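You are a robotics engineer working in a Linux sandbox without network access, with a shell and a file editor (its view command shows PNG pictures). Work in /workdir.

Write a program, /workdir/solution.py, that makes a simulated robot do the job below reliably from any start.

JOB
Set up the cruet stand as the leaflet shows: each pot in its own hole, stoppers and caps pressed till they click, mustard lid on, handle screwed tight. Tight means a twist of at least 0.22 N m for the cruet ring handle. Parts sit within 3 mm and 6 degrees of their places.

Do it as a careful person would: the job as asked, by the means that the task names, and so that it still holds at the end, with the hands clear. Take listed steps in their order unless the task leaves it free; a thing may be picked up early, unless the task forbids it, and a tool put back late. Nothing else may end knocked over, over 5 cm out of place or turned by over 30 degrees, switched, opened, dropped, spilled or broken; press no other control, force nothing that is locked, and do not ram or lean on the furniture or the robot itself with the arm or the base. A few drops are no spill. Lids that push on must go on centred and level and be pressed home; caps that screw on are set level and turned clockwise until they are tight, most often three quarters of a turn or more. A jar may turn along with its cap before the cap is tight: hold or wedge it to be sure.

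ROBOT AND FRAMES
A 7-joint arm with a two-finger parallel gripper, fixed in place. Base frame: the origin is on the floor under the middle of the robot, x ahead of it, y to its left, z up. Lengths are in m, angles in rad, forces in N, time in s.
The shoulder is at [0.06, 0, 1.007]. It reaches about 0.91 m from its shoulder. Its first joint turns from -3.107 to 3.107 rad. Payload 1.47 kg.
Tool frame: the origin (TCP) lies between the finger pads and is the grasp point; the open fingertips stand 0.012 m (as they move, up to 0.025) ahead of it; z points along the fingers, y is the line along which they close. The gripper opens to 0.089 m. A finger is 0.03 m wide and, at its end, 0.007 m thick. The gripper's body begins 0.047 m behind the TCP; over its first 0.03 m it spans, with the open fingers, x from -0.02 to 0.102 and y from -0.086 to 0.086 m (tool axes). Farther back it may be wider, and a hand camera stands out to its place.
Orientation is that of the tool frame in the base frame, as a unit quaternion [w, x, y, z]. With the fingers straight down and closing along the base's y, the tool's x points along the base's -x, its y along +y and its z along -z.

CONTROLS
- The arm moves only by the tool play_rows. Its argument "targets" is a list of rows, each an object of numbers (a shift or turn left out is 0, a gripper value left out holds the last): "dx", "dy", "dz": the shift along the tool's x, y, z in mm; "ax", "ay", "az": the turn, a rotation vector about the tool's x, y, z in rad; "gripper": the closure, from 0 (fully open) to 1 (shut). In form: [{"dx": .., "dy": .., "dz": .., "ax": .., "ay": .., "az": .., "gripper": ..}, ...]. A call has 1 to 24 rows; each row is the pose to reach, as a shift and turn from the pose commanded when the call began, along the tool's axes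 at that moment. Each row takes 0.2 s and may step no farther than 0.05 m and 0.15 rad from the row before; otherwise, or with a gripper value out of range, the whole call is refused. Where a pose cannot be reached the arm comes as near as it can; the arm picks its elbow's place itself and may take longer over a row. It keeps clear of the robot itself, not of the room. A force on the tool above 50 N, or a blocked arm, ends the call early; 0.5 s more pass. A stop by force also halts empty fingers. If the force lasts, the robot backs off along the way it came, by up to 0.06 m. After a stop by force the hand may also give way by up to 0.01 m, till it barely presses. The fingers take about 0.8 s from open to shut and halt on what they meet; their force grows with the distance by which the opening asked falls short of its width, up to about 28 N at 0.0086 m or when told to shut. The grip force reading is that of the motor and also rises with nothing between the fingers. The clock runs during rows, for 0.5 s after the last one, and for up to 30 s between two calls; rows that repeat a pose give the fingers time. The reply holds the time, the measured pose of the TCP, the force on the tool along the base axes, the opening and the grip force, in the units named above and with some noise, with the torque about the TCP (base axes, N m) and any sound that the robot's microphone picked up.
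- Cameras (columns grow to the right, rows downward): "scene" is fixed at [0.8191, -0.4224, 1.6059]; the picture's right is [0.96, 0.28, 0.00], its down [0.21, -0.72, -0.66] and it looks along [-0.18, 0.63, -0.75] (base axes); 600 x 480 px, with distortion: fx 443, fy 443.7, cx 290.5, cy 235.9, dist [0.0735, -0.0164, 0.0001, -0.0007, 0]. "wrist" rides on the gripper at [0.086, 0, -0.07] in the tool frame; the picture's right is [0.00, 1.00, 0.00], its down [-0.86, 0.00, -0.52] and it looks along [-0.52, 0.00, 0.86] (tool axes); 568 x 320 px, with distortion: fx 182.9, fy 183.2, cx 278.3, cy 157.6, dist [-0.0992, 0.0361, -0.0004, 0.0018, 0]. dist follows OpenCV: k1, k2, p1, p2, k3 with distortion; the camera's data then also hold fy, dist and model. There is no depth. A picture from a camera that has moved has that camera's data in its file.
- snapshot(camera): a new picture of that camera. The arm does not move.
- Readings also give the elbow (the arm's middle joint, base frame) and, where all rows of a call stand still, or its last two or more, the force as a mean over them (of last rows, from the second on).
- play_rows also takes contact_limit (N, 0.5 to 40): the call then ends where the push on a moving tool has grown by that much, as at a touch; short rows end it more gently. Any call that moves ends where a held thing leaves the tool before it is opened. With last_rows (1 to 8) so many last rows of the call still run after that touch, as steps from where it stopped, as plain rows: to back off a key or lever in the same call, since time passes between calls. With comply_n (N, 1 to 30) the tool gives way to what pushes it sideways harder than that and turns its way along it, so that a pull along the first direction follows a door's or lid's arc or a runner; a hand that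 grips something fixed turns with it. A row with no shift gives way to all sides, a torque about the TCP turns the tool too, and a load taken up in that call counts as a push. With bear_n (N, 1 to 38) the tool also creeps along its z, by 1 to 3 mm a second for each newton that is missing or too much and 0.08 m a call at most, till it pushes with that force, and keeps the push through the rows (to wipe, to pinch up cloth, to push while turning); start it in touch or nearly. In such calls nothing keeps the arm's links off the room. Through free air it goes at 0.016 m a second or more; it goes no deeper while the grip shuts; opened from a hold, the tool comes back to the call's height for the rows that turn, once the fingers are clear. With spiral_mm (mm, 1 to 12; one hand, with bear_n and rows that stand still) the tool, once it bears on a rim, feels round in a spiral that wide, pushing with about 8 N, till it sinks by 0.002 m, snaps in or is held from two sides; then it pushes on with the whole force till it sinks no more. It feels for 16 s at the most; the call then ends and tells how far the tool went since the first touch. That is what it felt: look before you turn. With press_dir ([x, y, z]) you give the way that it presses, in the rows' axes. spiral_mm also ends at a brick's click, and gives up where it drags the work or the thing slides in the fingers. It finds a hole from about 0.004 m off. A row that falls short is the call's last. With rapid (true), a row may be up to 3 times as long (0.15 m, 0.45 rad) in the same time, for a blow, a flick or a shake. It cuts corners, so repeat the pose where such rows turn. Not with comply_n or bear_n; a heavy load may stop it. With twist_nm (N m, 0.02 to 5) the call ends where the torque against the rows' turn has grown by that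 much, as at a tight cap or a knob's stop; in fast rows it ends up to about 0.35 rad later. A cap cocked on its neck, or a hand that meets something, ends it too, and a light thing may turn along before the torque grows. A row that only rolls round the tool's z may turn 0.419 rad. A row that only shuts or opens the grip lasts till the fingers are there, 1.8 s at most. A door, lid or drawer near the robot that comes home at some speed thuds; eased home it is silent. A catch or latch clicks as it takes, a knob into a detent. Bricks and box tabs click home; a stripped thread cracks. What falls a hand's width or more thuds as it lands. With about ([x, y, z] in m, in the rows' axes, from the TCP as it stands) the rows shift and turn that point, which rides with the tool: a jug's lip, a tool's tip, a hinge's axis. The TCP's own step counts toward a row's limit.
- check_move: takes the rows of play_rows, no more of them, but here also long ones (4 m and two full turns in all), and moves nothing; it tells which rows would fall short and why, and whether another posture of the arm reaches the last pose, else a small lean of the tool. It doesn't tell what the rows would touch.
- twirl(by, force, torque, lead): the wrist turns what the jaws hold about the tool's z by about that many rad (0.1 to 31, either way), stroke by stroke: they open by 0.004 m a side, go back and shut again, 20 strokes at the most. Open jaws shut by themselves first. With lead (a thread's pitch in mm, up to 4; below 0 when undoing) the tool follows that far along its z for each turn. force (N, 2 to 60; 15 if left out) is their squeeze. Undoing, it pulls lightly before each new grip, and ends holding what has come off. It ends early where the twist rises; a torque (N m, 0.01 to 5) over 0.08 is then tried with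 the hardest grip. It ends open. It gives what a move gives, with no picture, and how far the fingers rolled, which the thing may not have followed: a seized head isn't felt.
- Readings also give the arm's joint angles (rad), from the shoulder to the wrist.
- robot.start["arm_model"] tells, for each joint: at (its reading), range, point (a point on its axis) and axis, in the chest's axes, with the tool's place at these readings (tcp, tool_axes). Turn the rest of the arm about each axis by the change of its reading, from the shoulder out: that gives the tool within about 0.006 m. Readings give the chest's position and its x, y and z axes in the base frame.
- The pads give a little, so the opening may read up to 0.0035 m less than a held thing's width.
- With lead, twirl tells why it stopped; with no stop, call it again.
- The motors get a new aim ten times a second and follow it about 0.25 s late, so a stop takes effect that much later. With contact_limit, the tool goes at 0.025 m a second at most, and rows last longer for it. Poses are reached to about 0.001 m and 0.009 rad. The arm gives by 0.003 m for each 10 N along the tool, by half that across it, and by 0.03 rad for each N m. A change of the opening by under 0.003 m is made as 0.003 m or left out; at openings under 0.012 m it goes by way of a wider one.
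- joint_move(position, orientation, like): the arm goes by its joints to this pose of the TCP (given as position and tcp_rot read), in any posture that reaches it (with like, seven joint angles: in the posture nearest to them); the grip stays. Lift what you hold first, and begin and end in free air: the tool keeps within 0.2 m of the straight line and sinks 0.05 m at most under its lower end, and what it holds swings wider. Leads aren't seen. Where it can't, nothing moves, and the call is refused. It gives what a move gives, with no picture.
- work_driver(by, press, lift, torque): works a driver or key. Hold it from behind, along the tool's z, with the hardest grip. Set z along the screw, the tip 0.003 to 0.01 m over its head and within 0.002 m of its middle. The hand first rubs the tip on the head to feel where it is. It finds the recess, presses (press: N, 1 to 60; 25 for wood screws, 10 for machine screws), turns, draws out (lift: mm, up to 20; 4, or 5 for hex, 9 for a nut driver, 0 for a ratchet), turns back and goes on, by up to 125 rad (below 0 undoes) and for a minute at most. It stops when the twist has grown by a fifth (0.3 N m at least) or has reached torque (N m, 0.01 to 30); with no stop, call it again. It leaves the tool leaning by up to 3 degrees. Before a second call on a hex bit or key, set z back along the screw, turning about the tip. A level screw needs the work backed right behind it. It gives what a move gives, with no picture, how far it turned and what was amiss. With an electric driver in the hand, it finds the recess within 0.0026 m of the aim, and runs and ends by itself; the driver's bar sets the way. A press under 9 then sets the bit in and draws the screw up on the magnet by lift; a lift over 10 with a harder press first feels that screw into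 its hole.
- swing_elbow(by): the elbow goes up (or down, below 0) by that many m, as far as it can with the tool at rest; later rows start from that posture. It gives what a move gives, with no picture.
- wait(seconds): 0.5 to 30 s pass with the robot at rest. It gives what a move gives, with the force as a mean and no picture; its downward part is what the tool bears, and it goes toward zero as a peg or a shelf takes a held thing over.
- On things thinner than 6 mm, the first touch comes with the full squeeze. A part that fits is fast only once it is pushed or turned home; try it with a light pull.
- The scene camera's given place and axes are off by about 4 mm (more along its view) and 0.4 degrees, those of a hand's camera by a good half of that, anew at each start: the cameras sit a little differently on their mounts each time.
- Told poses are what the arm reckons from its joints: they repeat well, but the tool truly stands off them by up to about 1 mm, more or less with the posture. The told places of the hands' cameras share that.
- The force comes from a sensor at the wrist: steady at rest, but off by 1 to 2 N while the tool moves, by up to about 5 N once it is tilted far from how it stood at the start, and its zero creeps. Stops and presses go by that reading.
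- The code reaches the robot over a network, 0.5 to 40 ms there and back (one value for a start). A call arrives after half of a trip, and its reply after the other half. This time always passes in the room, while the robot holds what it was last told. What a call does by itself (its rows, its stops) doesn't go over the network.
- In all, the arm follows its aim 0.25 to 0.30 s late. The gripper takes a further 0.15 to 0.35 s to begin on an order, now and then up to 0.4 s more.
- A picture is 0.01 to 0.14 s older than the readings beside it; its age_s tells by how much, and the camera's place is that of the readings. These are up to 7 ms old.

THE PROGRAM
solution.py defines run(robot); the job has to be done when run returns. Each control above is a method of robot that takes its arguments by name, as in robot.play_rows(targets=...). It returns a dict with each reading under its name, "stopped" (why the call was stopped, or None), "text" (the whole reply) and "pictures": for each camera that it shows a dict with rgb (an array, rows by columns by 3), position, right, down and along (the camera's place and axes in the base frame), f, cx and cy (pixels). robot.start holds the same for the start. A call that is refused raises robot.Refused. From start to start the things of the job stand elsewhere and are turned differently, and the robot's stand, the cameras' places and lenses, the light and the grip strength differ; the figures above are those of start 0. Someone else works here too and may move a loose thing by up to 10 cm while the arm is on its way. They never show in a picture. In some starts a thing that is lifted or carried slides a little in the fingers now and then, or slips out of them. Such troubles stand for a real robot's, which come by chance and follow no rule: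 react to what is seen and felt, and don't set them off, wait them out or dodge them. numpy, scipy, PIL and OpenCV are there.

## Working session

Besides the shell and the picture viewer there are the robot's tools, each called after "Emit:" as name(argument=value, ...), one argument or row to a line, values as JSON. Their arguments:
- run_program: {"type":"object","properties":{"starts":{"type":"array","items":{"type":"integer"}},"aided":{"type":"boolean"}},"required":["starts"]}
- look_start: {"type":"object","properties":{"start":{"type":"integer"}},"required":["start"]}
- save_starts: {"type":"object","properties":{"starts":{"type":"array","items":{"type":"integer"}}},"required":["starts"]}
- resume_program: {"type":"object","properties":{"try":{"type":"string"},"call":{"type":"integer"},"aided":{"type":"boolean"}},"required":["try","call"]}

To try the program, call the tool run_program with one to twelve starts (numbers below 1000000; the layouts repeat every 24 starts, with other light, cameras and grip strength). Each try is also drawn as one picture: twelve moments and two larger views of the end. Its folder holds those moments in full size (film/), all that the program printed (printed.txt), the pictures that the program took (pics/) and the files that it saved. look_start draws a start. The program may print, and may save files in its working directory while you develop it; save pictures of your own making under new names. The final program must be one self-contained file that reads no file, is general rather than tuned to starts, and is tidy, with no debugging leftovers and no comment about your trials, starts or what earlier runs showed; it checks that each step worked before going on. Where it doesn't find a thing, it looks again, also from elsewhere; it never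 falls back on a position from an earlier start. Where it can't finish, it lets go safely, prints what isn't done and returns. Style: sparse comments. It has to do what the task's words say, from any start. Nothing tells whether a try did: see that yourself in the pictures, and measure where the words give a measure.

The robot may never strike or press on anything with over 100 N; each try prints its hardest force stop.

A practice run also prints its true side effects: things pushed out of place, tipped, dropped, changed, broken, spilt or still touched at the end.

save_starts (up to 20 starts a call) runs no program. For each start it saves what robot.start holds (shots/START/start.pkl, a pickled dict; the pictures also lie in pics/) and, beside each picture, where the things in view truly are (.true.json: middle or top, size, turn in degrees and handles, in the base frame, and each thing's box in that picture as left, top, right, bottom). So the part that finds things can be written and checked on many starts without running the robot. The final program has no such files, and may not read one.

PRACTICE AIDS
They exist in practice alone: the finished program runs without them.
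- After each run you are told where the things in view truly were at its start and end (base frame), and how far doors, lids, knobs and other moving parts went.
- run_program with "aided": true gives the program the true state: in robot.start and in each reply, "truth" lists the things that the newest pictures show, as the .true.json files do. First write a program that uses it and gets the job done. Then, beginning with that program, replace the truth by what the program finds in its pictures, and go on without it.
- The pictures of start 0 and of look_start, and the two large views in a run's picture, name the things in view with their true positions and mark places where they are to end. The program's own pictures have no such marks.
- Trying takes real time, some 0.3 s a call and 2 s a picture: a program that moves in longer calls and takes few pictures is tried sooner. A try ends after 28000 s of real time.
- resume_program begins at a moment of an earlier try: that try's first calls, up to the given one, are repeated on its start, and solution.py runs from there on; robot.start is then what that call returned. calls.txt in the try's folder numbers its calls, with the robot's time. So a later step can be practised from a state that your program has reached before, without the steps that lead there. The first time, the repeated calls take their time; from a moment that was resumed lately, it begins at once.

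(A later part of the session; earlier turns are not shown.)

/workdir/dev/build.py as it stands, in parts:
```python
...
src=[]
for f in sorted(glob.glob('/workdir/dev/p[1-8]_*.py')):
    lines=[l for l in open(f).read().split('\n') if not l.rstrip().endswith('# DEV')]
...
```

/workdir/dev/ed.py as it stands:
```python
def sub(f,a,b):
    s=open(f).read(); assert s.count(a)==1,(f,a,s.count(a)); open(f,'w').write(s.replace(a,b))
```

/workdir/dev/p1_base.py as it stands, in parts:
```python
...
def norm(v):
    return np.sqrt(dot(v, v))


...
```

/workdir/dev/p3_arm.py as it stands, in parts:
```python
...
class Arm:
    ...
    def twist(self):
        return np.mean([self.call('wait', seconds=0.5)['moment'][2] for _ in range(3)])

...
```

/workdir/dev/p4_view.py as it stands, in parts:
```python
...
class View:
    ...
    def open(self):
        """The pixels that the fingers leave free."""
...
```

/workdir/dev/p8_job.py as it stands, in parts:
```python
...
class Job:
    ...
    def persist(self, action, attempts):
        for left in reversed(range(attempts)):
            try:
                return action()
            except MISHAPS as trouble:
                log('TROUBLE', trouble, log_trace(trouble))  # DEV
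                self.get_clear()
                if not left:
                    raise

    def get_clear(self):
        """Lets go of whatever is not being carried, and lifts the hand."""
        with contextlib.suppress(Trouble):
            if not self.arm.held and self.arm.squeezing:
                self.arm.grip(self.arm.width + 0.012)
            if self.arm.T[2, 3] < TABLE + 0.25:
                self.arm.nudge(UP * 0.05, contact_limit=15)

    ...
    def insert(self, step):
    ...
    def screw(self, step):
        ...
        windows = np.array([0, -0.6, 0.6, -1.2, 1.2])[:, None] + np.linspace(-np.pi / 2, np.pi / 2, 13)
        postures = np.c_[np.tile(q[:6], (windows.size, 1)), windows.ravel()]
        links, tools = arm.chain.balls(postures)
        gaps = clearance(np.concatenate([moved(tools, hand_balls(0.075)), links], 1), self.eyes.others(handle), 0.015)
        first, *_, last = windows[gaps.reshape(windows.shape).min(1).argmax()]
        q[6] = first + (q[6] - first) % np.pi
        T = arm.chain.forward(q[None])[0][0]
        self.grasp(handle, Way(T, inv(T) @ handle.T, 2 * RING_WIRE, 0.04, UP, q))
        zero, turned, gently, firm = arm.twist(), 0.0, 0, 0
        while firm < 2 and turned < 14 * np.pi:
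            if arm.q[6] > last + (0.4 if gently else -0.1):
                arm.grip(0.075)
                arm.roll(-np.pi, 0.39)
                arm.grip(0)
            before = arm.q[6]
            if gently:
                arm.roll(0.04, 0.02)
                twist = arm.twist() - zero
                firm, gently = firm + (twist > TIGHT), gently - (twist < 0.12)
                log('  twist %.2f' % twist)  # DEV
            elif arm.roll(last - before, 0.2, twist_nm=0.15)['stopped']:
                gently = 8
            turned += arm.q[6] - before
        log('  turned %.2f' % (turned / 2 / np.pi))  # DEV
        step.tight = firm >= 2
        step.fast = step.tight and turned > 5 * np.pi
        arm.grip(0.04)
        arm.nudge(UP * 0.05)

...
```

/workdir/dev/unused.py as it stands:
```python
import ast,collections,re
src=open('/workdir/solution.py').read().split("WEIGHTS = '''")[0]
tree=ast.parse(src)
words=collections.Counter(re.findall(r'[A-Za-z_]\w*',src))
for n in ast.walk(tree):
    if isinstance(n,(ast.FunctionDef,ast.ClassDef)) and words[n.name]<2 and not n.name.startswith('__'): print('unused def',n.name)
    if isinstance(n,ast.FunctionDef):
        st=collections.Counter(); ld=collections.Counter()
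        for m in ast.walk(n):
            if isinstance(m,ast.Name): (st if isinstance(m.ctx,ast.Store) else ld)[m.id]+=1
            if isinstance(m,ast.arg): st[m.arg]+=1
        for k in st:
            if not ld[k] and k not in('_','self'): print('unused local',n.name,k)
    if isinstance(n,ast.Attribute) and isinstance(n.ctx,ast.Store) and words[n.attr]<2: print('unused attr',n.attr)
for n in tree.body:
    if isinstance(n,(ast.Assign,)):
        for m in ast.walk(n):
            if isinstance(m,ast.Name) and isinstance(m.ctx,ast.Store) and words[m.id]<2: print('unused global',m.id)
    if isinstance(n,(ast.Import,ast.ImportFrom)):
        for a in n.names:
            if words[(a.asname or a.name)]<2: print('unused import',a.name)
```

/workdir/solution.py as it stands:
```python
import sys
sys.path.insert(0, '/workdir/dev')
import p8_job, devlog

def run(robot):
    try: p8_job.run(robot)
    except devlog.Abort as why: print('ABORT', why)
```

```bash
cd /workdir/runs; grep -n -B14 -A6 "no place to look" 036_start410/log.txt | cut -c1-170; echo; grep -n -B14 -A3 "fingers missed" 036_start411/log.txt | cut -c1-170
```

```text
825-    . 514 703.9 play_rows {'contact_limit': 6, 'n': 1, 'to': [0.7, -0.4, 0.1, 0.0, -0.002, 0.003]} [0.4868, 0.3011, 0.9018] [0.1, 0.0, -1.2] 0.012
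826-  in hand firm 0.76 [ 0.5 -0.   0.4] -0.9 slid 0.76 [ 0.6 -0.   0.7] -0.7 prior ERR [-0.5  0.1  0.4] tilt 0/1
827-    . 515 picture #121
828-  stand gallery 0.93 0.93 shift 0.2 ERR [-2.1  0.3  0. ] tilt 0/0 yaw 0.1
829-    . 516 704.9 play_rows {'contact_limit': 6, 'n': 1, 'to': [1.8, 0.3, 4.6, 0.002, -0.009, 0.002]} [0.4862, 0.3011, 0.8966] [0.1, 0.1, -1.3] 0.012
830-    . 517 705.6 play_rows {'contact_limit': 6, 'n': 1, 'to': [-0.3, -0.1, -0.1, 0.003, -0.012, 0.002]} [0.4861, 0.3004, 0.8965] [0.2, 0.0, -1.3] 0.012
831-    . 518 706.3 play_rows {'contact_limit': 6, 'n': 1, 'to': [-0.7, -0.7, -0.0, -0.004, 0.008, -0.002]} [0.4861, 0.3018, 0.8969] [0.2, -0.2, -1.3] 0.012
832-  hold [14.728  0.053 55.988] lean -30.0
833-    . 519 707.7 play_rows {'contact_limit': 5, 'comply_n': 2.5, 'n': 8, 'to': [11.5, -0.1, 19.9, -0.0, -0.0, -0.0]} [0.4871, 0.302, 0.8905] [0.3, -0.2, -0.3] 0.012 st
834-  lowered 5 0 left [ 1.031  0.7   14.634] [0.1 0.  1. ]
835-    . 520 709.5 play_rows {'contact_limit': 10, 'comply_n': 2.5, 'n': 6, 'to': [8.3, -0.0, 14.4, -0.0, 0.0, 0.0]} [0.4881, 0.3009, 0.88] [0.4, -0.7, 0.0] 0.012 stoppe
836-  lowered 10 0 left [ 2.031 -0.4    4.134] [ 0.2 -0.5  1.3]
837-    . 521 710.7 play_rows {'n': 1, 'to': [0.628]} [0.4881, 0.3009, 0.88] [0.1, -0.1, 0.0] 0.0333
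838-    . 522 712.2 play_rows {'n': 5, 'to': [-0.1, -0.1, -60.0, -0.0, -0.0, -0.0]} [0.5115, 0.2827, 0.9321] [0.0, 0.0, -0.1] 0.0333
839:TROUBLE there is no place to look from 
840-    . 523 715.3 play_rows {'contact_limit': 15, 'n': 2, 'to': [-25.0, 0.0, -43.3, -0.0, -0.0, -0.0]} [0.5118, 0.2822, 0.9818] [0.0, 0.0, -0.3] 0.0333
841-    . 524 716.3 joint_move {} [0.4794, 0.3087, 1.0096] [0.1, 0.5, 0.2] 0.0333
842-    . 525 picture #122
843-    . 526 719.9 joint_move {} [0.4734, 0.3128, 1.0083] [-0.1, 0.1, -0.3] 0.0333
844-    . 527 picture #123
845-  examine handle 0.76 lead 0.49 [0.76 0.7 ] ERR [-2.6  1.5  0.1] tilt 1/0

446-  grasp lean 0 tilt 0 hold [ 6.     0.    28.515] opening 54 away [0. 0. 1.] j7 -0.6
447-    . 265 395.7 joint_move {'offlike': np.float64(0.14)} [0.1813, 0.3593, 0.8371] [0.3, 0.2, 0.1] 0.0
448-    . 266 397.2 play_rows {'n': 1, 'to': [0.392]} [0.1813, 0.3593, 0.8371] [0.3, 0.3, 0.0] 0.0536
449-    . 267 picture #65
450-  confirm 0.87 0.90 shift 1.1
451-  confirmed ERR [0.2 0.4 0.8] tilt 0/0
452-    . 268 398.1 play_rows {'n': 1, 'to': [0.2, 0.5, 23.8, 0.002, -0.001, -0.004]} [0.1811, 0.3601, 0.8133] [0.4, 0.2, 0.1] 0.0536
453-    . 269 400.1 play_rows {'contact_limit': 5, 'n': 7, 'to': [-0.5, 0.4, 34.0, 0.002, 0.003, 0.006]} [0.1822, 0.359, 0.7788] [0.4, 0.0, 0.0] 0.0536
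454-    . 270 400.8 play_rows {'contact_limit': 5, 'n': 1, 'to': [0.7, -0.2, 1.5, -0.007, 0.0, -0.004]} [0.1821, 0.36, 0.7782] [0.5, 0.0, 0.2] 0.0536
455-    . 271 401.6 play_rows {'contact_limit': 5, 'n': 1, 'to': [-0.3, -0.4, 0.9, 0.004, -0.005, -0.004]} [0.1819, 0.3596, 0.7766] [0.3, 0.1, 0.1] 0.0536
456-    . 272 402.3 play_rows {'contact_limit': 5, 'n': 1, 'to': [0.0, -0.1, -0.7, 0.002, 0.003, 0.006]} [0.1811, 0.3596, 0.7778] [0.3, 0.2, 0.1] 0.0536
457-    . 273 404.1 play_rows {'n': 1, 'to': [1.0]} [0.1811, 0.3597, 0.7778] [0.1, 0.2, 0.1] 0.0
458-    . 274 405.6 play_rows {'n': 1, 'to': [0.392]} [0.1811, 0.3597, 0.7778] [0.2, 0.2, 0.1] 0.0536
459-    . 275 406.7 play_rows {'n': 2, 'to': [-0.4, 0.3, -59.5, -0.006, 0.002, -0.004]} [0.1814, 0.3586, 0.8372] [0.3, -0.1, -0.1] 0.0536
460:TROUBLE the fingers missed the cap 
461-    . 276 409.2 play_rows {'contact_limit': 15, 'n': 2, 'to': [0.2, 0.1, -50.0, 0.0, 0.0, -0.0]} [0.1816, 0.3591, 0.8871] [0.3, 0.0, -0.2] 0.0536
462-    . 277 410.4 joint_move {'offlike': np.float64(0.15)} [0.1855, 0.3496, 0.8134] [0.4, 0.2, 0.1] 0.0536
463-    . 278 picture #66
```

```bash
cd /workdir/runs; python3 - <<'E'
import glob,re,numpy as np,collections
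for run in ('032','036'):
    E=collections.defaultdict(list)
    for f in glob.glob(f'{run}_*/log.txt'):
        for l in open(f):
            m=re.match(r'  examine (\w+) ([\d.]+) .*ERR \[(.*?)\]',l)
            if m and float(m[2])>.45: E[m[1]].append((np.linalg.norm(np.array(m[3].split(),float)),float(m[2])))
    print(run,' '.join('%s %.1f/%.1f/%.2f'%(k[:4],np.median([e[0] for e in v]),np.percentile([e[0] for e in v],95),np.mean([e[1] for e in v])) for k,v in sorted(E.items())))
E
```

```text
032 cap 0.9/1.8/0.93 foot 1.0/5.8/0.92 gall 1.0/1.6/0.96 hand 1.1/5.1/0.78 lid 1.0/1.7/0.93 must 0.9/1.4/0.98 oil 0.7/1.5/0.96 pepp 1.0/1.7/0.93 salt 0.8/1.4/0.95 slee 1.0/2.4/0.81 stop 0.8/1.5/0.81 vine 0.9/1.6/0.96
036 cap 1.0/1.9/0.94 foot 1.1/2.1/0.92 gall 1.0/2.3/0.96 hand 1.4/3.3/0.77 lid 1.2/1.8/0.93 must 1.2/1.8/0.97 oil 1.1/1.8/0.96 pepp 1.1/2.3/0.94 salt 0.9/1.8/0.96 slee 0.9/1.9/0.85 stop 1.1/2.6/0.83 vine 1.2/2.1/0.96
```

```bash
cd /workdir/dev; cat > /tmp/e.py <<'E'
import sys; sys.path.insert(0,'/workdir/dev')
from ed import sub
sub('p8_job.py',"""                self.get_clear()
                if not left:
                    raise
""","""                self.get_clear()
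                if not left:
                    raise
                print(f'Trying again because {trouble}.')
""")
sub('p8_job.py',"zero, turned, gently, firm = arm.twist(), 0.0, 0, 0","zero, twist, turned, gently, firm = arm.twist(), 0.0, 0.0, 0, 0")
sub('p8_job.py',"""        log('  turned %.2f' % (turned / 2 / np.pi))  # DEV
""","""        print(f'The ring took {turned / (2 * np.pi):.1f} turns and a twist of {twist:.2f} N m.')
""")
E
python3 /tmp/e.py; python3 build.py ../nets/n11.pkl; awk 'length>120 {print NR": "length}' ../solution.py; python3 unused.py; cp ../solution.py ../builds_v3.py; grep -n "open(\|import " ../solution.py | cut -c1-100 | head -20
```

```text
/workdir/solution.py 570758 bytes 5918 lines
unused local overlaps total
2:import base64
3:import contextlib
4:import io
5:import itertools
6:import re
7:from dataclasses import dataclass
8:from functools import cache, cached_property
10:import cv2
11:import numpy as np
12:from numpy.linalg import inv
13:from scipy import ndimage, optimize
14:from scipy.spatial.transform import Rotation
642:    def open(self):
```

Emit:
run_program(
  starts=[418,419,420,421,422,423,424,425,426,427,428,429],
  aided=false,
)

```text
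start 418: the program ran to its end; ended at 952 s after 679 calls; force stops 0; side effects: none; picture: runs/037_start418/film.png
truly, at the start (base frame, m): cruet stand foot middle [0.628, 0.33, 0.789], turned -44.0 degrees; cruet spacer sleeve middle [0.885, 0.01, 0.762], turned -180.0 degrees; cruet gallery plate middle [0.823, 0.137, 0.771], turned -45.0 degrees; stoneware oil cruet middle [0.339, 0.6, 0.805], turned 100.0 degrees; stoneware vinegar cruet middle [0.571, 0.544, 0.797], turned 37.0 degrees; china salt pot middle [0.304, 0.482, 0.78], turned 29.0 degrees; china pepper pot middle [0.423, 0.441, 0.78], turned -158.0 degrees; stoneware mustard pot middle [0.757, 0.042, 0.775], turned -45.0 degrees; mustard pot lid middle [0.537, 0.187, 0.754], turned -120.0 degrees; cruet stopper middle [0.243, 0.53, 0.762], turned -101.0 degrees; cruet stopper middle [0.294, 0.403, 0.762], turned -50.0 degrees; shaker cap middle [0.202, 0.468, 0.757], turned 130.0 degrees; shaker cap middle [0.345, 0.33, 0.757], turned 111.0 degrees; cruet ring handle middle [0.607, 0.066, 0.753], turned 32.0 degrees; cruet gallery board middle [0.781, 0.095, 0.75], turned -45.0 degrees
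truly, at the end (base frame, m): cruet stand foot middle [0.628, 0.33, 0.789], turned -44.0 degrees; cruet gallery plate middle [0.627, 0.329, 0.805], turned -45.0 degrees; stoneware oil cruet middle [0.608, 0.392, 0.819], turned 41.0 degrees; stoneware vinegar cruet middle [0.69, 0.311, 0.819], turned 67.0 degrees; china salt pot middle [0.556, 0.351, 0.794], turned 106.0 degrees; china pepper pot middle [0.65, 0.258, 0.794], turned 9.0 degrees; stoneware mustard pot middle [0.601, 0.302, 0.789], turned 16.0 degrees; mustard pot lid middle [0.6, 0.302, 0.823], turned -61.0 degrees; cruet stopper middle [0.69, 0.311, 0.879], turned 64.0 degrees; cruet stopper middle [0.608, 0.392, 0.879], turned 74.0 degrees; shaker cap middle [0.65, 0.258, 0.827], turned -35.0 degrees; shaker cap middle [0.556, 0.351, 0.827], turned 82.0 degrees; cruet ring handle middle [0.628, 0.33, 0.883], turned 128.0 degrees; cruet pot board middle [0.37, 0.485, 0.751], turned -42.0 degrees
Trying again because the fingers missed the salt.
The ring took 3.8 turns and a twist of 0.58 N m.
The cruet stand is set up.

start 419: the program ran to its end; ended at 998 s after 690 calls; force stops 0; side effects: none; picture: runs/037_start419/film.png
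truly, at the start (base frame, m): cruet stand foot middle [0.488, 0.385, 0.789], turned -47.0 degrees; cruet spacer sleeve middle [0.618, 0.139, 0.762], turned 117.0 degrees; cruet gallery plate middle [0.695, 0.196, 0.771], turned -50.0 degrees; stoneware oil cruet middle [0.333, 0.568, 0.805], turned -48.0 degrees; stoneware vinegar cruet middle [0.344, 0.702, 0.797], turned 123.0 degrees; china salt pot middle [0.142, 0.66, 0.78], turned 134.0 degrees; china pepper pot middle [0.422, 0.58, 0.78], turned -41.0 degrees; stoneware mustard pot middle [0.592, 0.053, 0.775], turned -139.0 degrees; mustard pot lid middle [0.472, 0.116, 0.754], turned -9.0 degrees; cruet stopper middle [0.248, 0.408, 0.762], turned -32.0 degrees; cruet stopper middle [0.227, 0.523, 0.762], turned -58.0 degrees; shaker cap middle [0.296, 0.445, 0.757], turned -128.0 degrees; shaker cap middle [0.107, 0.49, 0.755], turned -45.0 degrees; cruet ring handle middle [0.386, 0.244, 0.749], turned 38.0 degrees; cruet pot board middle [0.237, 0.569, 0.751], turned -45.0 degrees
truly, at the end (base frame, m): cruet stand foot middle [0.486, 0.383, 0.789], turned -47.0 degrees; cruet gallery plate middle [0.486, 0.382, 0.805], turned -48.0 degrees; stoneware oil cruet middle [0.471, 0.446, 0.819], turned -98.0 degrees; stoneware vinegar cruet middle [0.548, 0.36, 0.819], turned 119.0 degrees; china salt pot middle [0.416, 0.408, 0.794], turned 148.0 degrees; china pepper pot middle [0.504, 0.309, 0.794], turned -131.0 degrees; stoneware mustard pot middle [0.459, 0.357, 0.789], turned -21.0 degrees; mustard pot lid middle [0.459, 0.357, 0.823], turned 65.0 degrees; cruet stopper middle [0.471, 0.446, 0.879], turned 99.0 degrees; cruet stopper middle [0.548, 0.36, 0.879], turned 1.0 degrees; shaker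 cap middle [0.504, 0.309, 0.827], turned -50.0 degrees; shaker cap middle [0.416, 0.408, 0.827], turned -157.0 degrees; cruet ring handle middle [0.486, 0.383, 0.883], turned 126.0 degrees; cruet gallery board middle [0.65, 0.158, 0.75], turned -50.0 degrees; cruet stand leaflet middle [0.822, 0.388, 0.873], turned -42.0 degrees
Trying again because the handle slipped out.
The ring took 3.9 turns and a twist of 0.56 N m.
The cruet stand is set up.

start 420: the program ran to its end; ended at 1011 s after 713 calls; force stops 0; side effects: none; picture: runs/037_start420/film.png
truly, at the start (base frame, m): cruet stand foot middle [0.605, 0.348, 0.789], turned -44.0 degrees; cruet spacer sleeve middle [0.74, -0.072, 0.758], turned 68.0 degrees; cruet gallery plate middle [0.817, 0.13, 0.77], turned 135.0 degrees; stoneware oil cruet middle [0.57, 0.64, 0.763], turned -53.0 degrees; stoneware vinegar cruet middle [0.268, 0.761, 0.763], turned 38.0 degrees; china salt pot middle [0.297, 0.542, 0.78], turned -136.0 degrees; china pepper pot middle [0.22, 0.661, 0.756], turned 42.0 degrees; stoneware mustard pot middle [0.685, 0.085, 0.775], turned 170.0 degrees; mustard pot lid middle [0.509, 0.193, 0.754], turned -14.0 degrees; cruet stopper middle [0.278, 0.423, 0.762], turned 30.0 degrees; cruet stopper middle [0.368, 0.371, 0.762], turned -129.0 degrees; shaker cap middle [0.212, 0.555, 0.757], turned -136.0 degrees; shaker cap middle [0.51, 0.492, 0.755], turned -148.0 degrees; cruet ring handle middle [0.674, 0.174, 0.757], turned 113.0 degrees; cruet pot board middle [0.35, 0.537, 0.751], turned -46.0 degrees
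truly, at the end (base frame, m): cruet stand foot middle [0.605, 0.348, 0.789], turned -44.0 degrees; cruet gallery plate middle [0.604, 0.347, 0.805], turned -44.0 degrees; stoneware oil cruet middle [0.585, 0.41, 0.819], turned -90.0 degrees; stoneware vinegar cruet middle [0.668, 0.328, 0.819], turned -60.0 degrees; china salt pot middle [0.533, 0.368, 0.794], turned -164.0 degrees; china pepper pot middle [0.627, 0.275, 0.794], turned 35.0 degrees; stoneware mustard pot middle [0.577, 0.32, 0.789], turned -173.0 degrees; mustard pot lid middle [0.577, 0.32, 0.823], turned 165.0 degrees; cruet stopper middle [0.585, 0.41, 0.879], turned 109.0 degrees; cruet stopper middle [0.668, 0.328, 0.879], turned -56.0 degrees; shaker cap middle [0.627, 0.275, 0.827], turned -125.0 degrees; shaker cap middle [0.533, 0.368, 0.827], turned 151.0 degrees; cruet ring handle middle [0.605, 0.348, 0.883], turned 114.0 degrees; cruet pot board middle [0.35, 0.537, 0.751], turned -46.0 degrees
The ring took 3.8 turns and a twist of 0.66 N m.
The cruet stand is set up.

start 421: the program ran to its end; ended at 1028 s after 724 calls; force stops 0; side effects: none; picture: runs/037_start421/film.png
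truly, at the start (base frame, m): cruet stand foot middle [0.494, 0.249, 0.789], turned -53.0 degrees; cruet spacer sleeve middle [0.766, -0.031, 0.762], turned 100.0 degrees; cruet gallery plate middle [0.681, 0.066, 0.771], turned -45.0 degrees; stoneware oil cruet middle [0.314, 0.564, 0.805], turned 46.0 degrees; stoneware vinegar cruet middle [0.376, 0.492, 0.805], turned -7.0 degrees; china salt pot middle [0.203, 0.328, 0.78], turned -59.0 degrees; china pepper pot middle [0.145, 0.368, 0.78], turned 79.0 degrees; stoneware mustard pot middle [0.605, -0.086, 0.775], turned -1.0 degrees; mustard pot lid middle [0.546, -0.034, 0.762], turned -45.0 degrees; cruet stopper middle [0.181, 0.473, 0.762], turned -50.0 degrees; cruet stopper middle [0.301, 0.281, 0.754], turned 46.0 degrees; shaker cap middle [0.146, 0.548, 0.757], turned -70.0 degrees; shaker cap middle [0.348, 0.328, 0.749], turned 21.0 degrees; cruet ring handle middle [0.438, 0.019, 0.754], turned -82.0 degrees; cruet gallery board middle [0.64, 0.025, 0.75], turned -45.0 degrees; cruet stand leaflet middle [0.823, 0.225, 0.873], turned -41.0 degrees
truly, at the end (base frame, m): cruet stand foot middle [0.494, 0.249, 0.789], turned -53.0 degrees; cruet gallery plate middle [0.493, 0.248, 0.805], turned -53.0 degrees; stoneware oil cruet middle [0.483, 0.313, 0.819], turned -95.0 degrees; stoneware vinegar cruet middle [0.553, 0.221, 0.819], turned 0.0 degrees; china salt pot middle [0.425, 0.279, 0.794], turned -145.0 degrees; china pepper pot middle [0.505, 0.175, 0.794], turned 117.0 degrees; stoneware mustard pot middle [0.462, 0.225, 0.789], turned -19.0 degrees; mustard pot lid middle [0.463, 0.226, 0.823], turned 32.0 degrees; cruet stopper middle [0.553, 0.221, 0.879], turned -170.0 degrees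; cruet stopper middle [0.483, 0.313, 0.879], turned -152.0 degrees; shaker cap middle [0.505, 0.175, 0.827], turned 149.0 degrees; shaker cap middle [0.425, 0.279, 0.827], turned -17.0 degrees; cruet ring handle middle [0.494, 0.249, 0.883], turned 104.0 degrees; cruet pot board middle [0.234, 0.455, 0.751], turned -52.0 degrees
The ring took 4.1 turns and a twist of 0.58 N m.
The cruet stand is set up.

start 422: the program ran to its end; ended at 911 s after 650 calls; force stops 0; side effects: none; picture: runs/037_start422/film.png
truly, at the start (base frame, m): cruet stand foot middle [0.591, 0.277, 0.789], turned -51.0 degrees; cruet spacer sleeve middle [0.756, -0.115, 0.762], turned 150.0 degrees; cruet gallery plate middle [0.787, 0.101, 0.771], turned -45.0 degrees; stoneware oil cruet middle [0.327, 0.624, 0.805], turned 170.0 degrees; stoneware vinegar cruet middle [0.374, 0.539, 0.805], turned -105.0 degrees; china salt pot middle [0.307, 0.464, 0.78], turned -63.0 degrees; china pepper pot middle [0.385, 0.371, 0.78], turned -45.0 degrees; stoneware mustard pot middle [0.879, -0.078, 0.76], turned 50.0 degrees; mustard pot lid middle [0.652, 0.001, 0.762], turned -45.0 degrees; cruet stopper middle [0.354, 0.405, 0.762], turned -110.0 degrees; cruet stopper middle [0.296, 0.54, 0.762], turned 138.0 degrees; shaker cap middle [0.199, 0.393, 0.754], turned -58.0 degrees; shaker cap middle [0.456, 0.397, 0.757], turned -59.0 degrees; cruet ring handle middle [0.562, 0.043, 0.754], turned -42.0 degrees; cruet pot board middle [0.343, 0.463, 0.751], turned -45.0 degrees
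truly, at the end (base frame, m): cruet stand foot middle [0.589, 0.274, 0.789], turned -51.0 degrees; cruet gallery plate middle [0.588, 0.273, 0.805], turned -51.0 degrees; stoneware oil cruet middle [0.575, 0.337, 0.819], turned 120.0 degrees; stoneware vinegar cruet middle [0.649, 0.248, 0.819], turned 102.0 degrees; china salt pot middle [0.519, 0.302, 0.794], turned 127.0 degrees; china pepper pot middle [0.603, 0.2, 0.794], turned 145.0 degrees; stoneware mustard pot middle [0.559, 0.248, 0.789], turned 170.0 degrees; mustard pot lid middle [0.559, 0.248, 0.823], turned -79.0 degrees; cruet stopper middle [0.575, 0.337, 0.879], turned -50.0 degrees; cruet stopper middle [0.649, 0.248, 0.879], turned 119.0 degrees; shaker cap middle [0.519, 0.302, 0.827], turned 168.0 degrees; shaker cap middle [0.603, 0.2, 0.827], turned -79.0 degrees; cruet ring handle middle [0.589, 0.274, 0.883], turned 146.0 degrees; cruet gallery board middle [0.75, 0.059, 0.75], turned -44.0 degrees; cruet stand leaflet middle [0.918, 0.275, 0.873], turned -41.0 degrees
The ring took 3.9 turns and a twist of 0.50 N m.
The cruet stand is set up.

start 423: the program ran to its end; ended at 1038 s after 723 calls; force stops 0; side effects: none; picture: runs/037_start423/film.png
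truly, at the start (base frame, m): cruet stand foot middle [0.481, 0.401, 0.789], turned -63.0 degrees; cruet spacer sleeve middle [0.734, 0.021, 0.753], turned -134.0 degrees; cruet gallery plate middle [0.726, 0.192, 0.77], turned 133.0 degrees; stoneware oil cruet middle [0.304, 0.706, 0.805], turned -105.0 degrees; stoneware vinegar cruet middle [0.369, 0.602, 0.805], turned 75.0 degrees; china salt pot middle [0.176, 0.672, 0.78], turned 95.0 degrees; china pepper pot middle [0.24, 0.505, 0.78], turned 177.0 degrees; stoneware mustard pot middle [0.655, 0.059, 0.775], turned -55.0 degrees; mustard pot lid middle [0.389, 0.195, 0.754], turned -85.0 degrees; cruet stopper middle [0.218, 0.438, 0.762], turned 137.0 degrees; cruet stopper middle [0.036, 0.654, 0.752], turned -142.0 degrees; shaker cap middle [0.132, 0.62, 0.757], turned 43.0 degrees; shaker cap middle [0.321, 0.526, 0.757], turned -51.0 degrees; cruet ring handle middle [0.502, 0.091, 0.755], turned 30.0 degrees; cruet pot board middle [0.247, 0.567, 0.751], turned -47.0 degrees
truly, at the end (base frame, m): cruet stand foot middle [0.48, 0.4, 0.789], turned -63.0 degrees; cruet gallery plate middle [0.479, 0.399, 0.805], turned -64.0 degrees; stoneware oil cruet middle [0.481, 0.465, 0.819], turned 171.0 degrees; stoneware vinegar cruet middle [0.533, 0.361, 0.819], turned -47.0 degrees; china salt pot middle [0.418, 0.443, 0.794], turned -2.0 degrees; china pepper pot middle [0.477, 0.324, 0.794], turned -41.0 degrees; stoneware mustard pot middle [0.445, 0.382, 0.789], turned -89.0 degrees; mustard pot lid middle [0.445, 0.382, 0.823], turned -173.0 degrees; cruet stopper middle [0.533, 0.361, 0.879], turned 117.0 degrees; cruet stopper middle [0.481, 0.465, 0.879], turned 171.0 degrees; shaker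 cap middle [0.418, 0.443, 0.827], turned 43.0 degrees; shaker cap middle [0.477, 0.324, 0.827], turned -98.0 degrees; cruet ring handle middle [0.48, 0.4, 0.883], turned 73.0 degrees; cruet gallery board middle [0.641, 0.159, 0.75], turned -44.0 degrees; cruet stand leaflet middle [0.821, 0.395, 0.873], turned -47.0 degrees
Trying again because the gallery slipped out.
Trying again because the hand met something at the gallery.
Trying again because the salt slipped out.
The ring took 3.9 turns and a twist of 0.65 N m.
The cruet stand is set up.

start 424: the program ran to its end; ended at 1010 s after 702 calls; force stops 0; side effects: none; picture: runs/037_start424/film.png
truly, at the start (base frame, m): cruet stand foot middle [0.452, 0.345, 0.789], turned -43.0 degrees; cruet spacer sleeve middle [0.57, -0.051, 0.754], turned -78.0 degrees; cruet gallery plate middle [0.649, 0.181, 0.771], turned -44.0 degrees; stoneware oil cruet middle [0.413, 0.6, 0.797], turned -161.0 degrees; stoneware vinegar cruet middle [0.306, 0.614, 0.805], turned 43.0 degrees; china salt pot middle [0.055, 0.525, 0.78], turned -93.0 degrees; china pepper pot middle [0.327, 0.397, 0.767], turned -120.0 degrees; stoneware mustard pot middle [0.563, 0.119, 0.775], turned -58.0 degrees; mustard pot lid middle [0.339, 0.186, 0.754], turned 33.0 degrees; cruet stopper middle [0.343, 0.487, 0.762], turned 85.0 degrees; cruet stopper middle [0.061, 0.644, 0.754], turned 128.0 degrees; shaker cap middle [0.168, 0.362, 0.755], turned -44.0 degrees; shaker cap middle [0.173, 0.488, 0.757], turned 87.0 degrees; cruet ring handle middle [0.475, 0.087, 0.754], turned -164.0 degrees; cruet pot board middle [0.202, 0.534, 0.751], turned -45.0 degrees
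truly, at the end (base frame, m): cruet stand foot middle [0.452, 0.345, 0.789], turned -43.0 degrees; cruet gallery plate middle [0.451, 0.343, 0.805], turned -43.0 degrees; stoneware oil cruet middle [0.43, 0.405, 0.819], turned -176.0 degrees; stoneware vinegar cruet middle [0.515, 0.328, 0.819], turned -31.0 degrees; china salt pot middle [0.379, 0.362, 0.794], turned -162.0 degrees; china pepper pot middle [0.477, 0.273, 0.794], turned 174.0 degrees; stoneware mustard pot middle [0.427, 0.316, 0.789], turned 79.0 degrees; mustard pot lid middle [0.427, 0.316, 0.823], turned 98.0 degrees; cruet stopper middle [0.515, 0.328, 0.879], turned -82.0 degrees; cruet stopper middle [0.43, 0.405, 0.879], turned 68.0 degrees; shaker cap middle [0.379, 0.362, 0.827], turned -147.0 degrees; shaker cap middle [0.477, 0.273, 0.827], turned -127.0 degrees; cruet ring handle middle [0.452, 0.345, 0.883], turned 167.0 degrees; cruet gallery board middle [0.609, 0.139, 0.75], turned -44.0 degrees; cruet stand leaflet middle [0.793, 0.328, 0.873], turned -47.0 degrees
The ring took 4.0 turns and a twist of 0.47 N m.
The cruet stand is set up.

start 425: the program ran to its end; ended at 2046 s after 1188 calls; force stops 0; side effects: cr salt broken; picture: runs/037_start425/film.png
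truly, at the start (base frame, m): cruet stand foot middle [0.484, 0.46, 0.789], turned -132.0 degrees; cruet spacer sleeve middle [0.651, 0.047, 0.762], turned 152.0 degrees; cruet gallery plate middle [0.711, 0.246, 0.771], turned -45.0 degrees; stoneware oil cruet middle [0.224, 0.711, 0.805], turned 163.0 degrees; stoneware vinegar cruet middle [0.392, 0.653, 0.805], turned 140.0 degrees; china salt pot middle [0.469, 0.575, 0.77], turned -139.0 degrees; china pepper pot middle [0.235, 0.43, 0.78], turned 86.0 degrees; stoneware mustard pot middle [0.644, 0.116, 0.775], turned -140.0 degrees; mustard pot lid middle [0.494, 0.169, 0.759], turned -131.0 degrees; cruet stopper middle [0.176, 0.613, 0.762], turned -63.0 degrees; cruet stopper middle [0.108, 0.612, 0.762], turned -62.0 degrees; shaker cap middle [0.15, 0.515, 0.757], turned -146.0 degrees; shaker cap middle [0.313, 0.522, 0.757], turned -174.0 degrees; cruet ring handle middle [0.544, 0.126, 0.754], turned 84.0 degrees
truly, at the end (base frame, m): cruet stand foot middle [0.484, 0.46, 0.789], turned -132.0 degrees; cruet gallery plate middle [0.483, 0.461, 0.805], turned -132.0 degrees; stoneware oil cruet middle [0.224, 0.711, 0.805], turned 163.0 degrees; stoneware vinegar cruet middle [0.392, 0.653, 0.805], turned 140.0 degrees; china pepper pot middle [0.414, 0.436, 0.794], turned 40.0 degrees; stoneware mustard pot middle [0.456, 0.486, 0.789], turned 134.0 degrees; mustard pot lid middle [0.494, 0.169, 0.759], turned -131.0 degrees; cruet stopper middle [0.176, 0.613, 0.762], turned -63.0 degrees; cruet stopper middle [0.108, 0.612, 0.762], turned -62.0 degrees; shaker cap middle [0.15, 0.515, 0.757], turned -146.0 degrees; shaker cap middle [0.313, 0.522, 0.757], turned -174.0 degrees; cruet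 ring handle middle [0.544, 0.126, 0.754], turned 84.0 degrees; cruet pot board middle [0.259, 0.601, 0.751], turned -46.0 degrees
Trying again because the salt slipped out.
Trying again because the salt is nowhere to be seen.
Trying again because the salt is nowhere to be seen.
Trying again because the salt is nowhere to be seen.
Trying again because the salt is nowhere to be seen.
Trying again because the salt is nowhere to be seen.
Trying again because the salt is nowhere to be seen.
Trying again because the salt is nowhere to be seen.
Trying again because the salt is nowhere to be seen.
Trying again because the salt is nowhere to be seen.
Trying again because the salt is nowhere to be seen.
Trying again because the salt is nowhere to be seen.
Trying again because the salt is nowhere to be seen.
Trying again because the salt is nowhere to be seen.
Trying again because the salt is nowhere to be seen.
Trying again because the salt is nowhere to be seen.
Trying again because the salt is nowhere to be seen.
Stopped because the salt is nowhere to be seen. Not done: the salt on the gallery, the lid on the mustard, the cap on the pepper, the cap on the salt, the vinegar on the gallery, the oil on the gallery, the stopper on the vinegar, the stopper on the oil, the handle on the gallery.

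start 426: the program ran to its end; ended at 1053 s after 738 calls; force stops 0; side effects: none; picture: runs/037_start426/film.png
truly, at the start (base frame, m): cruet stand foot middle [0.498, 0.397, 0.789], turned -49.0 degrees; cruet spacer sleeve middle [0.606, 0.005, 0.762], turned 38.0 degrees; cruet gallery plate middle [0.68, 0.201, 0.771], turned -45.0 degrees; stoneware oil cruet middle [0.312, 0.779, 0.763], turned 134.0 degrees; stoneware vinegar cruet middle [0.425, 0.689, 0.763], turned -38.0 degrees; china salt pot middle [0.335, 0.506, 0.78], turned -148.0 degrees; china pepper pot middle [0.127, 0.52, 0.78], turned -139.0 degrees; stoneware mustard pot middle [0.665, -0.03, 0.771], turned 23.0 degrees; mustard pot lid middle [0.553, 0.144, 0.762], turned -40.0 degrees; cruet stopper middle [0.199, 0.485, 0.762], turned 43.0 degrees; cruet stopper middle [0.451, 0.538, 0.754], turned 126.0 degrees; shaker cap middle [0.194, 0.575, 0.757], turned 103.0 degrees; shaker cap middle [0.15, 0.665, 0.757], turned -125.0 degrees; cruet ring handle middle [0.478, 0.199, 0.754], turned 11.0 degrees; cruet pot board middle [0.233, 0.562, 0.751], turned -42.0 degrees
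truly, at the end (base frame, m): cruet stand foot middle [0.497, 0.395, 0.789], turned -49.0 degrees; cruet gallery plate middle [0.496, 0.394, 0.805], turned -49.0 degrees; stoneware oil cruet middle [0.482, 0.458, 0.819], turned 152.0 degrees; stoneware vinegar cruet middle [0.559, 0.371, 0.819], turned -44.0 degrees; china salt pot middle [0.427, 0.421, 0.794], turned -1.0 degrees; china pepper pot middle [0.513, 0.321, 0.794], turned 159.0 degrees; stoneware mustard pot middle [0.467, 0.369, 0.789], turned -91.0 degrees; mustard pot lid middle [0.467, 0.369, 0.823], turned -74.0 degrees; cruet stopper middle [0.559, 0.371, 0.879], turned -66.0 degrees; cruet stopper middle [0.482, 0.458, 0.879], turned 1.0 degrees; shaker cap middle [0.427, 0.421, 0.827], turned -50.0 degrees; shaker cap middle [0.513, 0.321, 0.827], turned -5.0 degrees; cruet ring handle middle [0.497, 0.395, 0.883], turned 87.0 degrees; cruet gallery board middle [0.638, 0.159, 0.75], turned -45.0 degrees; cruet stand leaflet middle [0.834, 0.383, 0.873], turned -42.0 degrees
Trying again because the fingers missed the stopper.
The ring took 3.9 turns and a twist of 0.47 N m.
The cruet stand is set up.

start 427: the program ran to its end; ended at 926 s after 670 calls; force stops 0; side effects: none; picture: runs/037_start427/film.png
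truly, at the start (base frame, m): cruet stand foot middle [0.598, 0.312, 0.789], turned -48.0 degrees; cruet spacer sleeve middle [0.783, -0.097, 0.762], turned 67.0 degrees; cruet gallery plate middle [0.811, 0.064, 0.771], turned -49.0 degrees; stoneware oil cruet middle [0.392, 0.58, 0.805], turned -78.0 degrees; stoneware vinegar cruet middle [0.544, 0.59, 0.763], turned -41.0 degrees; china salt pot middle [0.526, 0.414, 0.768], turned -130.0 degrees; china pepper pot middle [0.355, 0.288, 0.78], turned -108.0 degrees; stoneware mustard pot middle [0.739, -0.026, 0.775], turned -49.0 degrees; mustard pot lid middle [0.628, 0.096, 0.759], turned -41.0 degrees; cruet stopper middle [0.31, 0.533, 0.762], turned -54.0 degrees; cruet stopper middle [0.258, 0.585, 0.754], turned 150.0 degrees; shaker cap middle [0.185, 0.433, 0.757], turned -134.0 degrees; shaker cap middle [0.421, 0.415, 0.757], turned 99.0 degrees; cruet ring handle middle [0.583, 0.015, 0.754], turned 2.0 degrees; cruet pot board middle [0.343, 0.463, 0.751], turned -45.0 degrees
truly, at the end (base frame, m): cruet stand foot middle [0.597, 0.312, 0.789], turned -48.0 degrees; cruet gallery plate middle [0.596, 0.311, 0.805], turned -49.0 degrees; stoneware oil cruet middle [0.581, 0.376, 0.819], turned 172.0 degrees; stoneware vinegar cruet middle [0.657, 0.288, 0.819], turned -40.0 degrees; china salt pot middle [0.527, 0.339, 0.794], turned 8.0 degrees; china pepper pot middle [0.612, 0.239, 0.794], turned -22.0 degrees; stoneware mustard pot middle [0.568, 0.288, 0.789], turned -172.0 degrees; mustard pot lid middle [0.568, 0.288, 0.823], turned -136.0 degrees; cruet stopper middle [0.657, 0.288, 0.879], turned 21.0 degrees; cruet stopper middle [0.581, 0.376, 0.879], turned 157.0 degrees;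 shaker cap middle [0.527, 0.339, 0.827], turned -102.0 degrees; shaker cap middle [0.612, 0.239, 0.827], turned 171.0 degrees; cruet ring handle middle [0.597, 0.312, 0.883], turned 68.0 degrees; cruet pot board middle [0.343, 0.463, 0.751], turned -45.0 degrees
The ring took 3.8 turns and a twist of 0.58 N m.
The cruet stand is set up.

start 428: the program ran to its end; ended at 941 s after 675 calls; force stops 0; side effects: none; picture: runs/037_start428/film.png
truly, at the start (base frame, m): cruet stand foot middle [0.561, 0.343, 0.789], turned -42.0 degrees; cruet spacer sleeve middle [0.665, 0.049, 0.762], turned 116.0 degrees; cruet gallery plate middle [0.739, 0.136, 0.771], turned -44.0 degrees; stoneware oil cruet middle [0.223, 0.723, 0.763], turned 46.0 degrees; stoneware vinegar cruet middle [0.443, 0.5, 0.805], turned 107.0 degrees; china salt pot middle [0.371, 0.423, 0.78], turned -171.0 degrees; china pepper pot middle [0.285, 0.368, 0.78], turned 159.0 degrees; stoneware mustard pot middle [0.717, -0.108, 0.771], turned -132.0 degrees; mustard pot lid middle [0.625, 0.097, 0.762], turned 79.0 degrees; cruet stopper middle [0.17, 0.47, 0.762], turned -113.0 degrees; cruet stopper middle [0.258, 0.453, 0.762], turned 3.0 degrees; shaker cap middle [0.12, 0.497, 0.755], turned -81.0 degrees; shaker cap middle [0.15, 0.548, 0.754], turned -133.0 degrees; cruet ring handle middle [0.547, 0.125, 0.754], turned 104.0 degrees; cruet pot board middle [0.308, 0.499, 0.751], turned -45.0 degrees
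truly, at the end (base frame, m): cruet stand foot middle [0.561, 0.344, 0.789], turned -42.0 degrees; cruet gallery plate middle [0.56, 0.342, 0.805], turned -42.0 degrees; stoneware oil cruet middle [0.539, 0.405, 0.819], turned -109.0 degrees; stoneware vinegar cruet middle [0.624, 0.326, 0.819], turned 109.0 degrees; china salt pot middle [0.488, 0.362, 0.794], turned 116.0 degrees; china pepper pot middle [0.585, 0.272, 0.794], turned 0.0 degrees; stoneware mustard pot middle [0.534, 0.315, 0.789], turned -69.0 degrees; mustard pot lid middle [0.534, 0.315, 0.823], turned 151.0 degrees; cruet stopper middle [0.624, 0.326, 0.879], turned 97.0 degrees; cruet stopper middle [0.539, 0.405, 0.879], turned -101.0 degrees; shaker cap middle [0.488, 0.362, 0.827], turned 174.0 degrees; shaker cap middle [0.585, 0.272, 0.827], turned 97.0 degrees; cruet ring handle middle [0.561, 0.344, 0.883], turned 152.0 degrees; cruet pot board middle [0.308, 0.498, 0.751], turned -45.0 degrees
The ring took 3.9 turns and a twist of 0.58 N m.
The cruet stand is set up.

start 429: the program ran to its end; ended at 926 s after 664 calls; force stops 0; side effects: none; picture: runs/037_start429/film.png
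truly, at the start (base frame, m): cruet stand foot middle [0.406, 0.311, 0.789], turned 37.0 degrees; cruet spacer sleeve middle [0.536, -0.113, 0.753], turned -51.0 degrees; cruet gallery plate middle [0.648, 0.113, 0.77], turned -57.0 degrees; stoneware oil cruet middle [0.335, 0.617, 0.797], turned 137.0 degrees; stoneware vinegar cruet middle [0.042, 0.67, 0.763], turned -131.0 degrees; china salt pot middle [-0.017, 0.563, 0.757], turned 44.0 degrees; china pepper pot middle [0.249, 0.436, 0.78], turned 111.0 degrees; stoneware mustard pot middle [0.57, -0.024, 0.775], turned -127.0 degrees; mustard pot lid middle [0.521, 0.195, 0.762], turned -135.0 degrees; cruet stopper middle [0.357, 0.501, 0.762], turned -26.0 degrees; cruet stopper middle [0.076, 0.467, 0.762], turned 20.0 degrees; shaker cap middle [-0.017, 0.467, 0.754], turned -169.0 degrees; shaker cap middle [0.212, 0.399, 0.757], turned -132.0 degrees; cruet ring handle middle [0.57, 0.243, 0.756], turned -103.0 degrees; cruet gallery board middle [0.57, 0.088, 0.75], turned -44.0 degrees; cruet stand leaflet middle [0.74, 0.321, 0.873], turned -43.0 degrees
truly, at the end (base frame, m): cruet stand foot middle [0.403, 0.311, 0.789], turned 36.0 degrees; cruet gallery plate middle [0.404, 0.31, 0.805], turned 36.0 degrees; stoneware oil cruet middle [0.339, 0.3, 0.819], turned -171.0 degrees; stoneware vinegar cruet middle [0.431, 0.369, 0.819], turned 37.0 degrees; china salt pot middle [0.372, 0.243, 0.794], turned -53.0 degrees; china pepper pot middle [0.477, 0.322, 0.794], turned 53.0 degrees; stoneware mustard pot middle [0.426, 0.28, 0.789], turned -170.0 degrees; mustard pot lid middle [0.426, 0.28, 0.823], turned -173.0 degrees; cruet stopper middle [0.431, 0.369, 0.879], turned 129.0 degrees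; cruet stopper middle [0.339, 0.3, 0.879], turned -176.0 degrees; shaker cap middle [0.477, 0.322, 0.827], turned -136.0 degrees; shaker cap middle [0.372, 0.243, 0.827], turned -155.0 degrees; cruet ring handle middle [0.403, 0.311, 0.883], turned -120.0 degrees; cruet gallery board middle [0.57, 0.088, 0.75], turned -44.0 degrees; cruet stand leaflet middle [0.74, 0.321, 0.873], turned -43.0 degrees
Trying again because the vinegar slipped out.
Trying again because there is no place to look from.
The ring took 4.1 turns and a twist of 0.53 N m.
The cruet stand is set up.
```

```bash
cd /workdir; cmp solution.py builds_v3.py; awk '$2>205 && $2<345 {printf "%s:%s:%s ",$1,$2,substr($4,1,1)}' runs/037_start425/calls.txt; echo; ls runs/037_start425/pics | grep png | sort -n | sed -n 36,70p | tr '\n' ' '; ls runs/037_start425/film; cat dev/mp.py
```

```text
112:205.6:j 113:205.7:s 114:210.4:j 115:214.2:j 116:214.2:s 117:217.8:j 118:221.1:j 119:221.1:s 120:222.8:j 121:222.8:s 122:225.0:j 123:225.1:s 124:230.4:j 125:230.4:s 126:232.7:j 127:232.7:s 128:234.9:j 129:235.0:s 130:239.1:j 131:242.3:j 132:242.3:s 133:246.2:j 134:250.1:j 135:250.1:s 136:252.4:j 137:252.4:s 138:256.7:j 139:257.6:j 140:257.6:s 141:260.9:p 142:265.0:j 143:265.9:j 144:265.9:s 145:266.9:p 146:268.9:p 147:269.7:p 148:270.5:p 149:271.2:p 150:272.4:p 151:274.0:p 152:274.0:s 153:275.1:j 154:279.2:j 155:279.2:s 156:281.3:p 157:282.0:p 158:282.8:p 159:282.9:s 160:283.8:p 161:284.6:p 162:285.4:p 163:290.8:p 164:291.9:p 165:292.7:p 166:294.1:p 167:295.7:p 168:296.8:j 169:297.7:j 170:298.7:j 171:298.7:s 172:300.1:j 173:304.1:j 174:305.0:j 175:305.0:s 176:306.8:j 177:308.2:j 178:308.3:s 179:311.5:j 180:314.4:j 181:314.4:s 182:316.5:p 183:318.5:j 184:318.5:s 185:319.6:p 186:321.6:p 187:322.3:p 188:323.1:p 189:323.9:p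 190:325.2:p 191:326.8:p 192:326.9:s 193:330.2:j 194:331.1:j 195:331.1:s 196:333.2:p 197:333.9:p 198:334.7:p 199:334.8:s 200:335.7:p 201:336.5:p 202:337.3:p 203:339.9:p 204:341.1:p 
107_wrist.png 110_wrist.png 114_wrist.png 116_wrist.png 119_wrist.png 121_wrist.png 123_wrist.png 125_wrist.png 128_wrist.png 130_wrist.png 132_wrist.png 136_wrist.png 139_wrist.png 143_wrist.png 145_wrist.png 147_wrist.png 150_wrist.png 152_wrist.png 154_wrist.png 157_wrist.png 161_wrist.png 163_wrist.png 166_wrist.png 171_wrist.png 179_wrist.png 183_wrist.png 187_wrist.png 200_wrist.png 204_wrist.png 208_wrist.png 211_wrist.png 214_wrist.png 223_wrist.png 226_wrist.png 230_wrist.png 00_0s.png
01_77s.png
02_133s.png
03_195s.png
04_307s.png
05_472s.png
06_729s.png
07_951s.png
08_1177s.png
09_1374s.png
10_1693s.png
11_2046s.png
# mp.py RUN idx...: pictures of a clean run with the net's output
from label import *
import sys,glob
net=Segmenter(); F=sorted(glob.glob(f'../runs/{sys.argv[1]}/pics/*wrist*.png')); T=[]; print(len(F))
for i in map(int,sys.argv[2:]):
    im=cv2.imread(F[i])[:ROWS,:,::-1].copy(); m=net(im); o=sum(m[c][...,None]/255*PAL[k+1] for k,c in enumerate(CLASSES[:-1]))*(1-m['mark'][...,None]/510)
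    cv2.putText(im,F[i].split('/')[-1],(2,14),0,.5,(255,255,0),1); T.append(np.hstack([im,o.astype('B')]))
cv2.imwrite('/tmp/m.png',np.vstack(T)[...,::-1])
```

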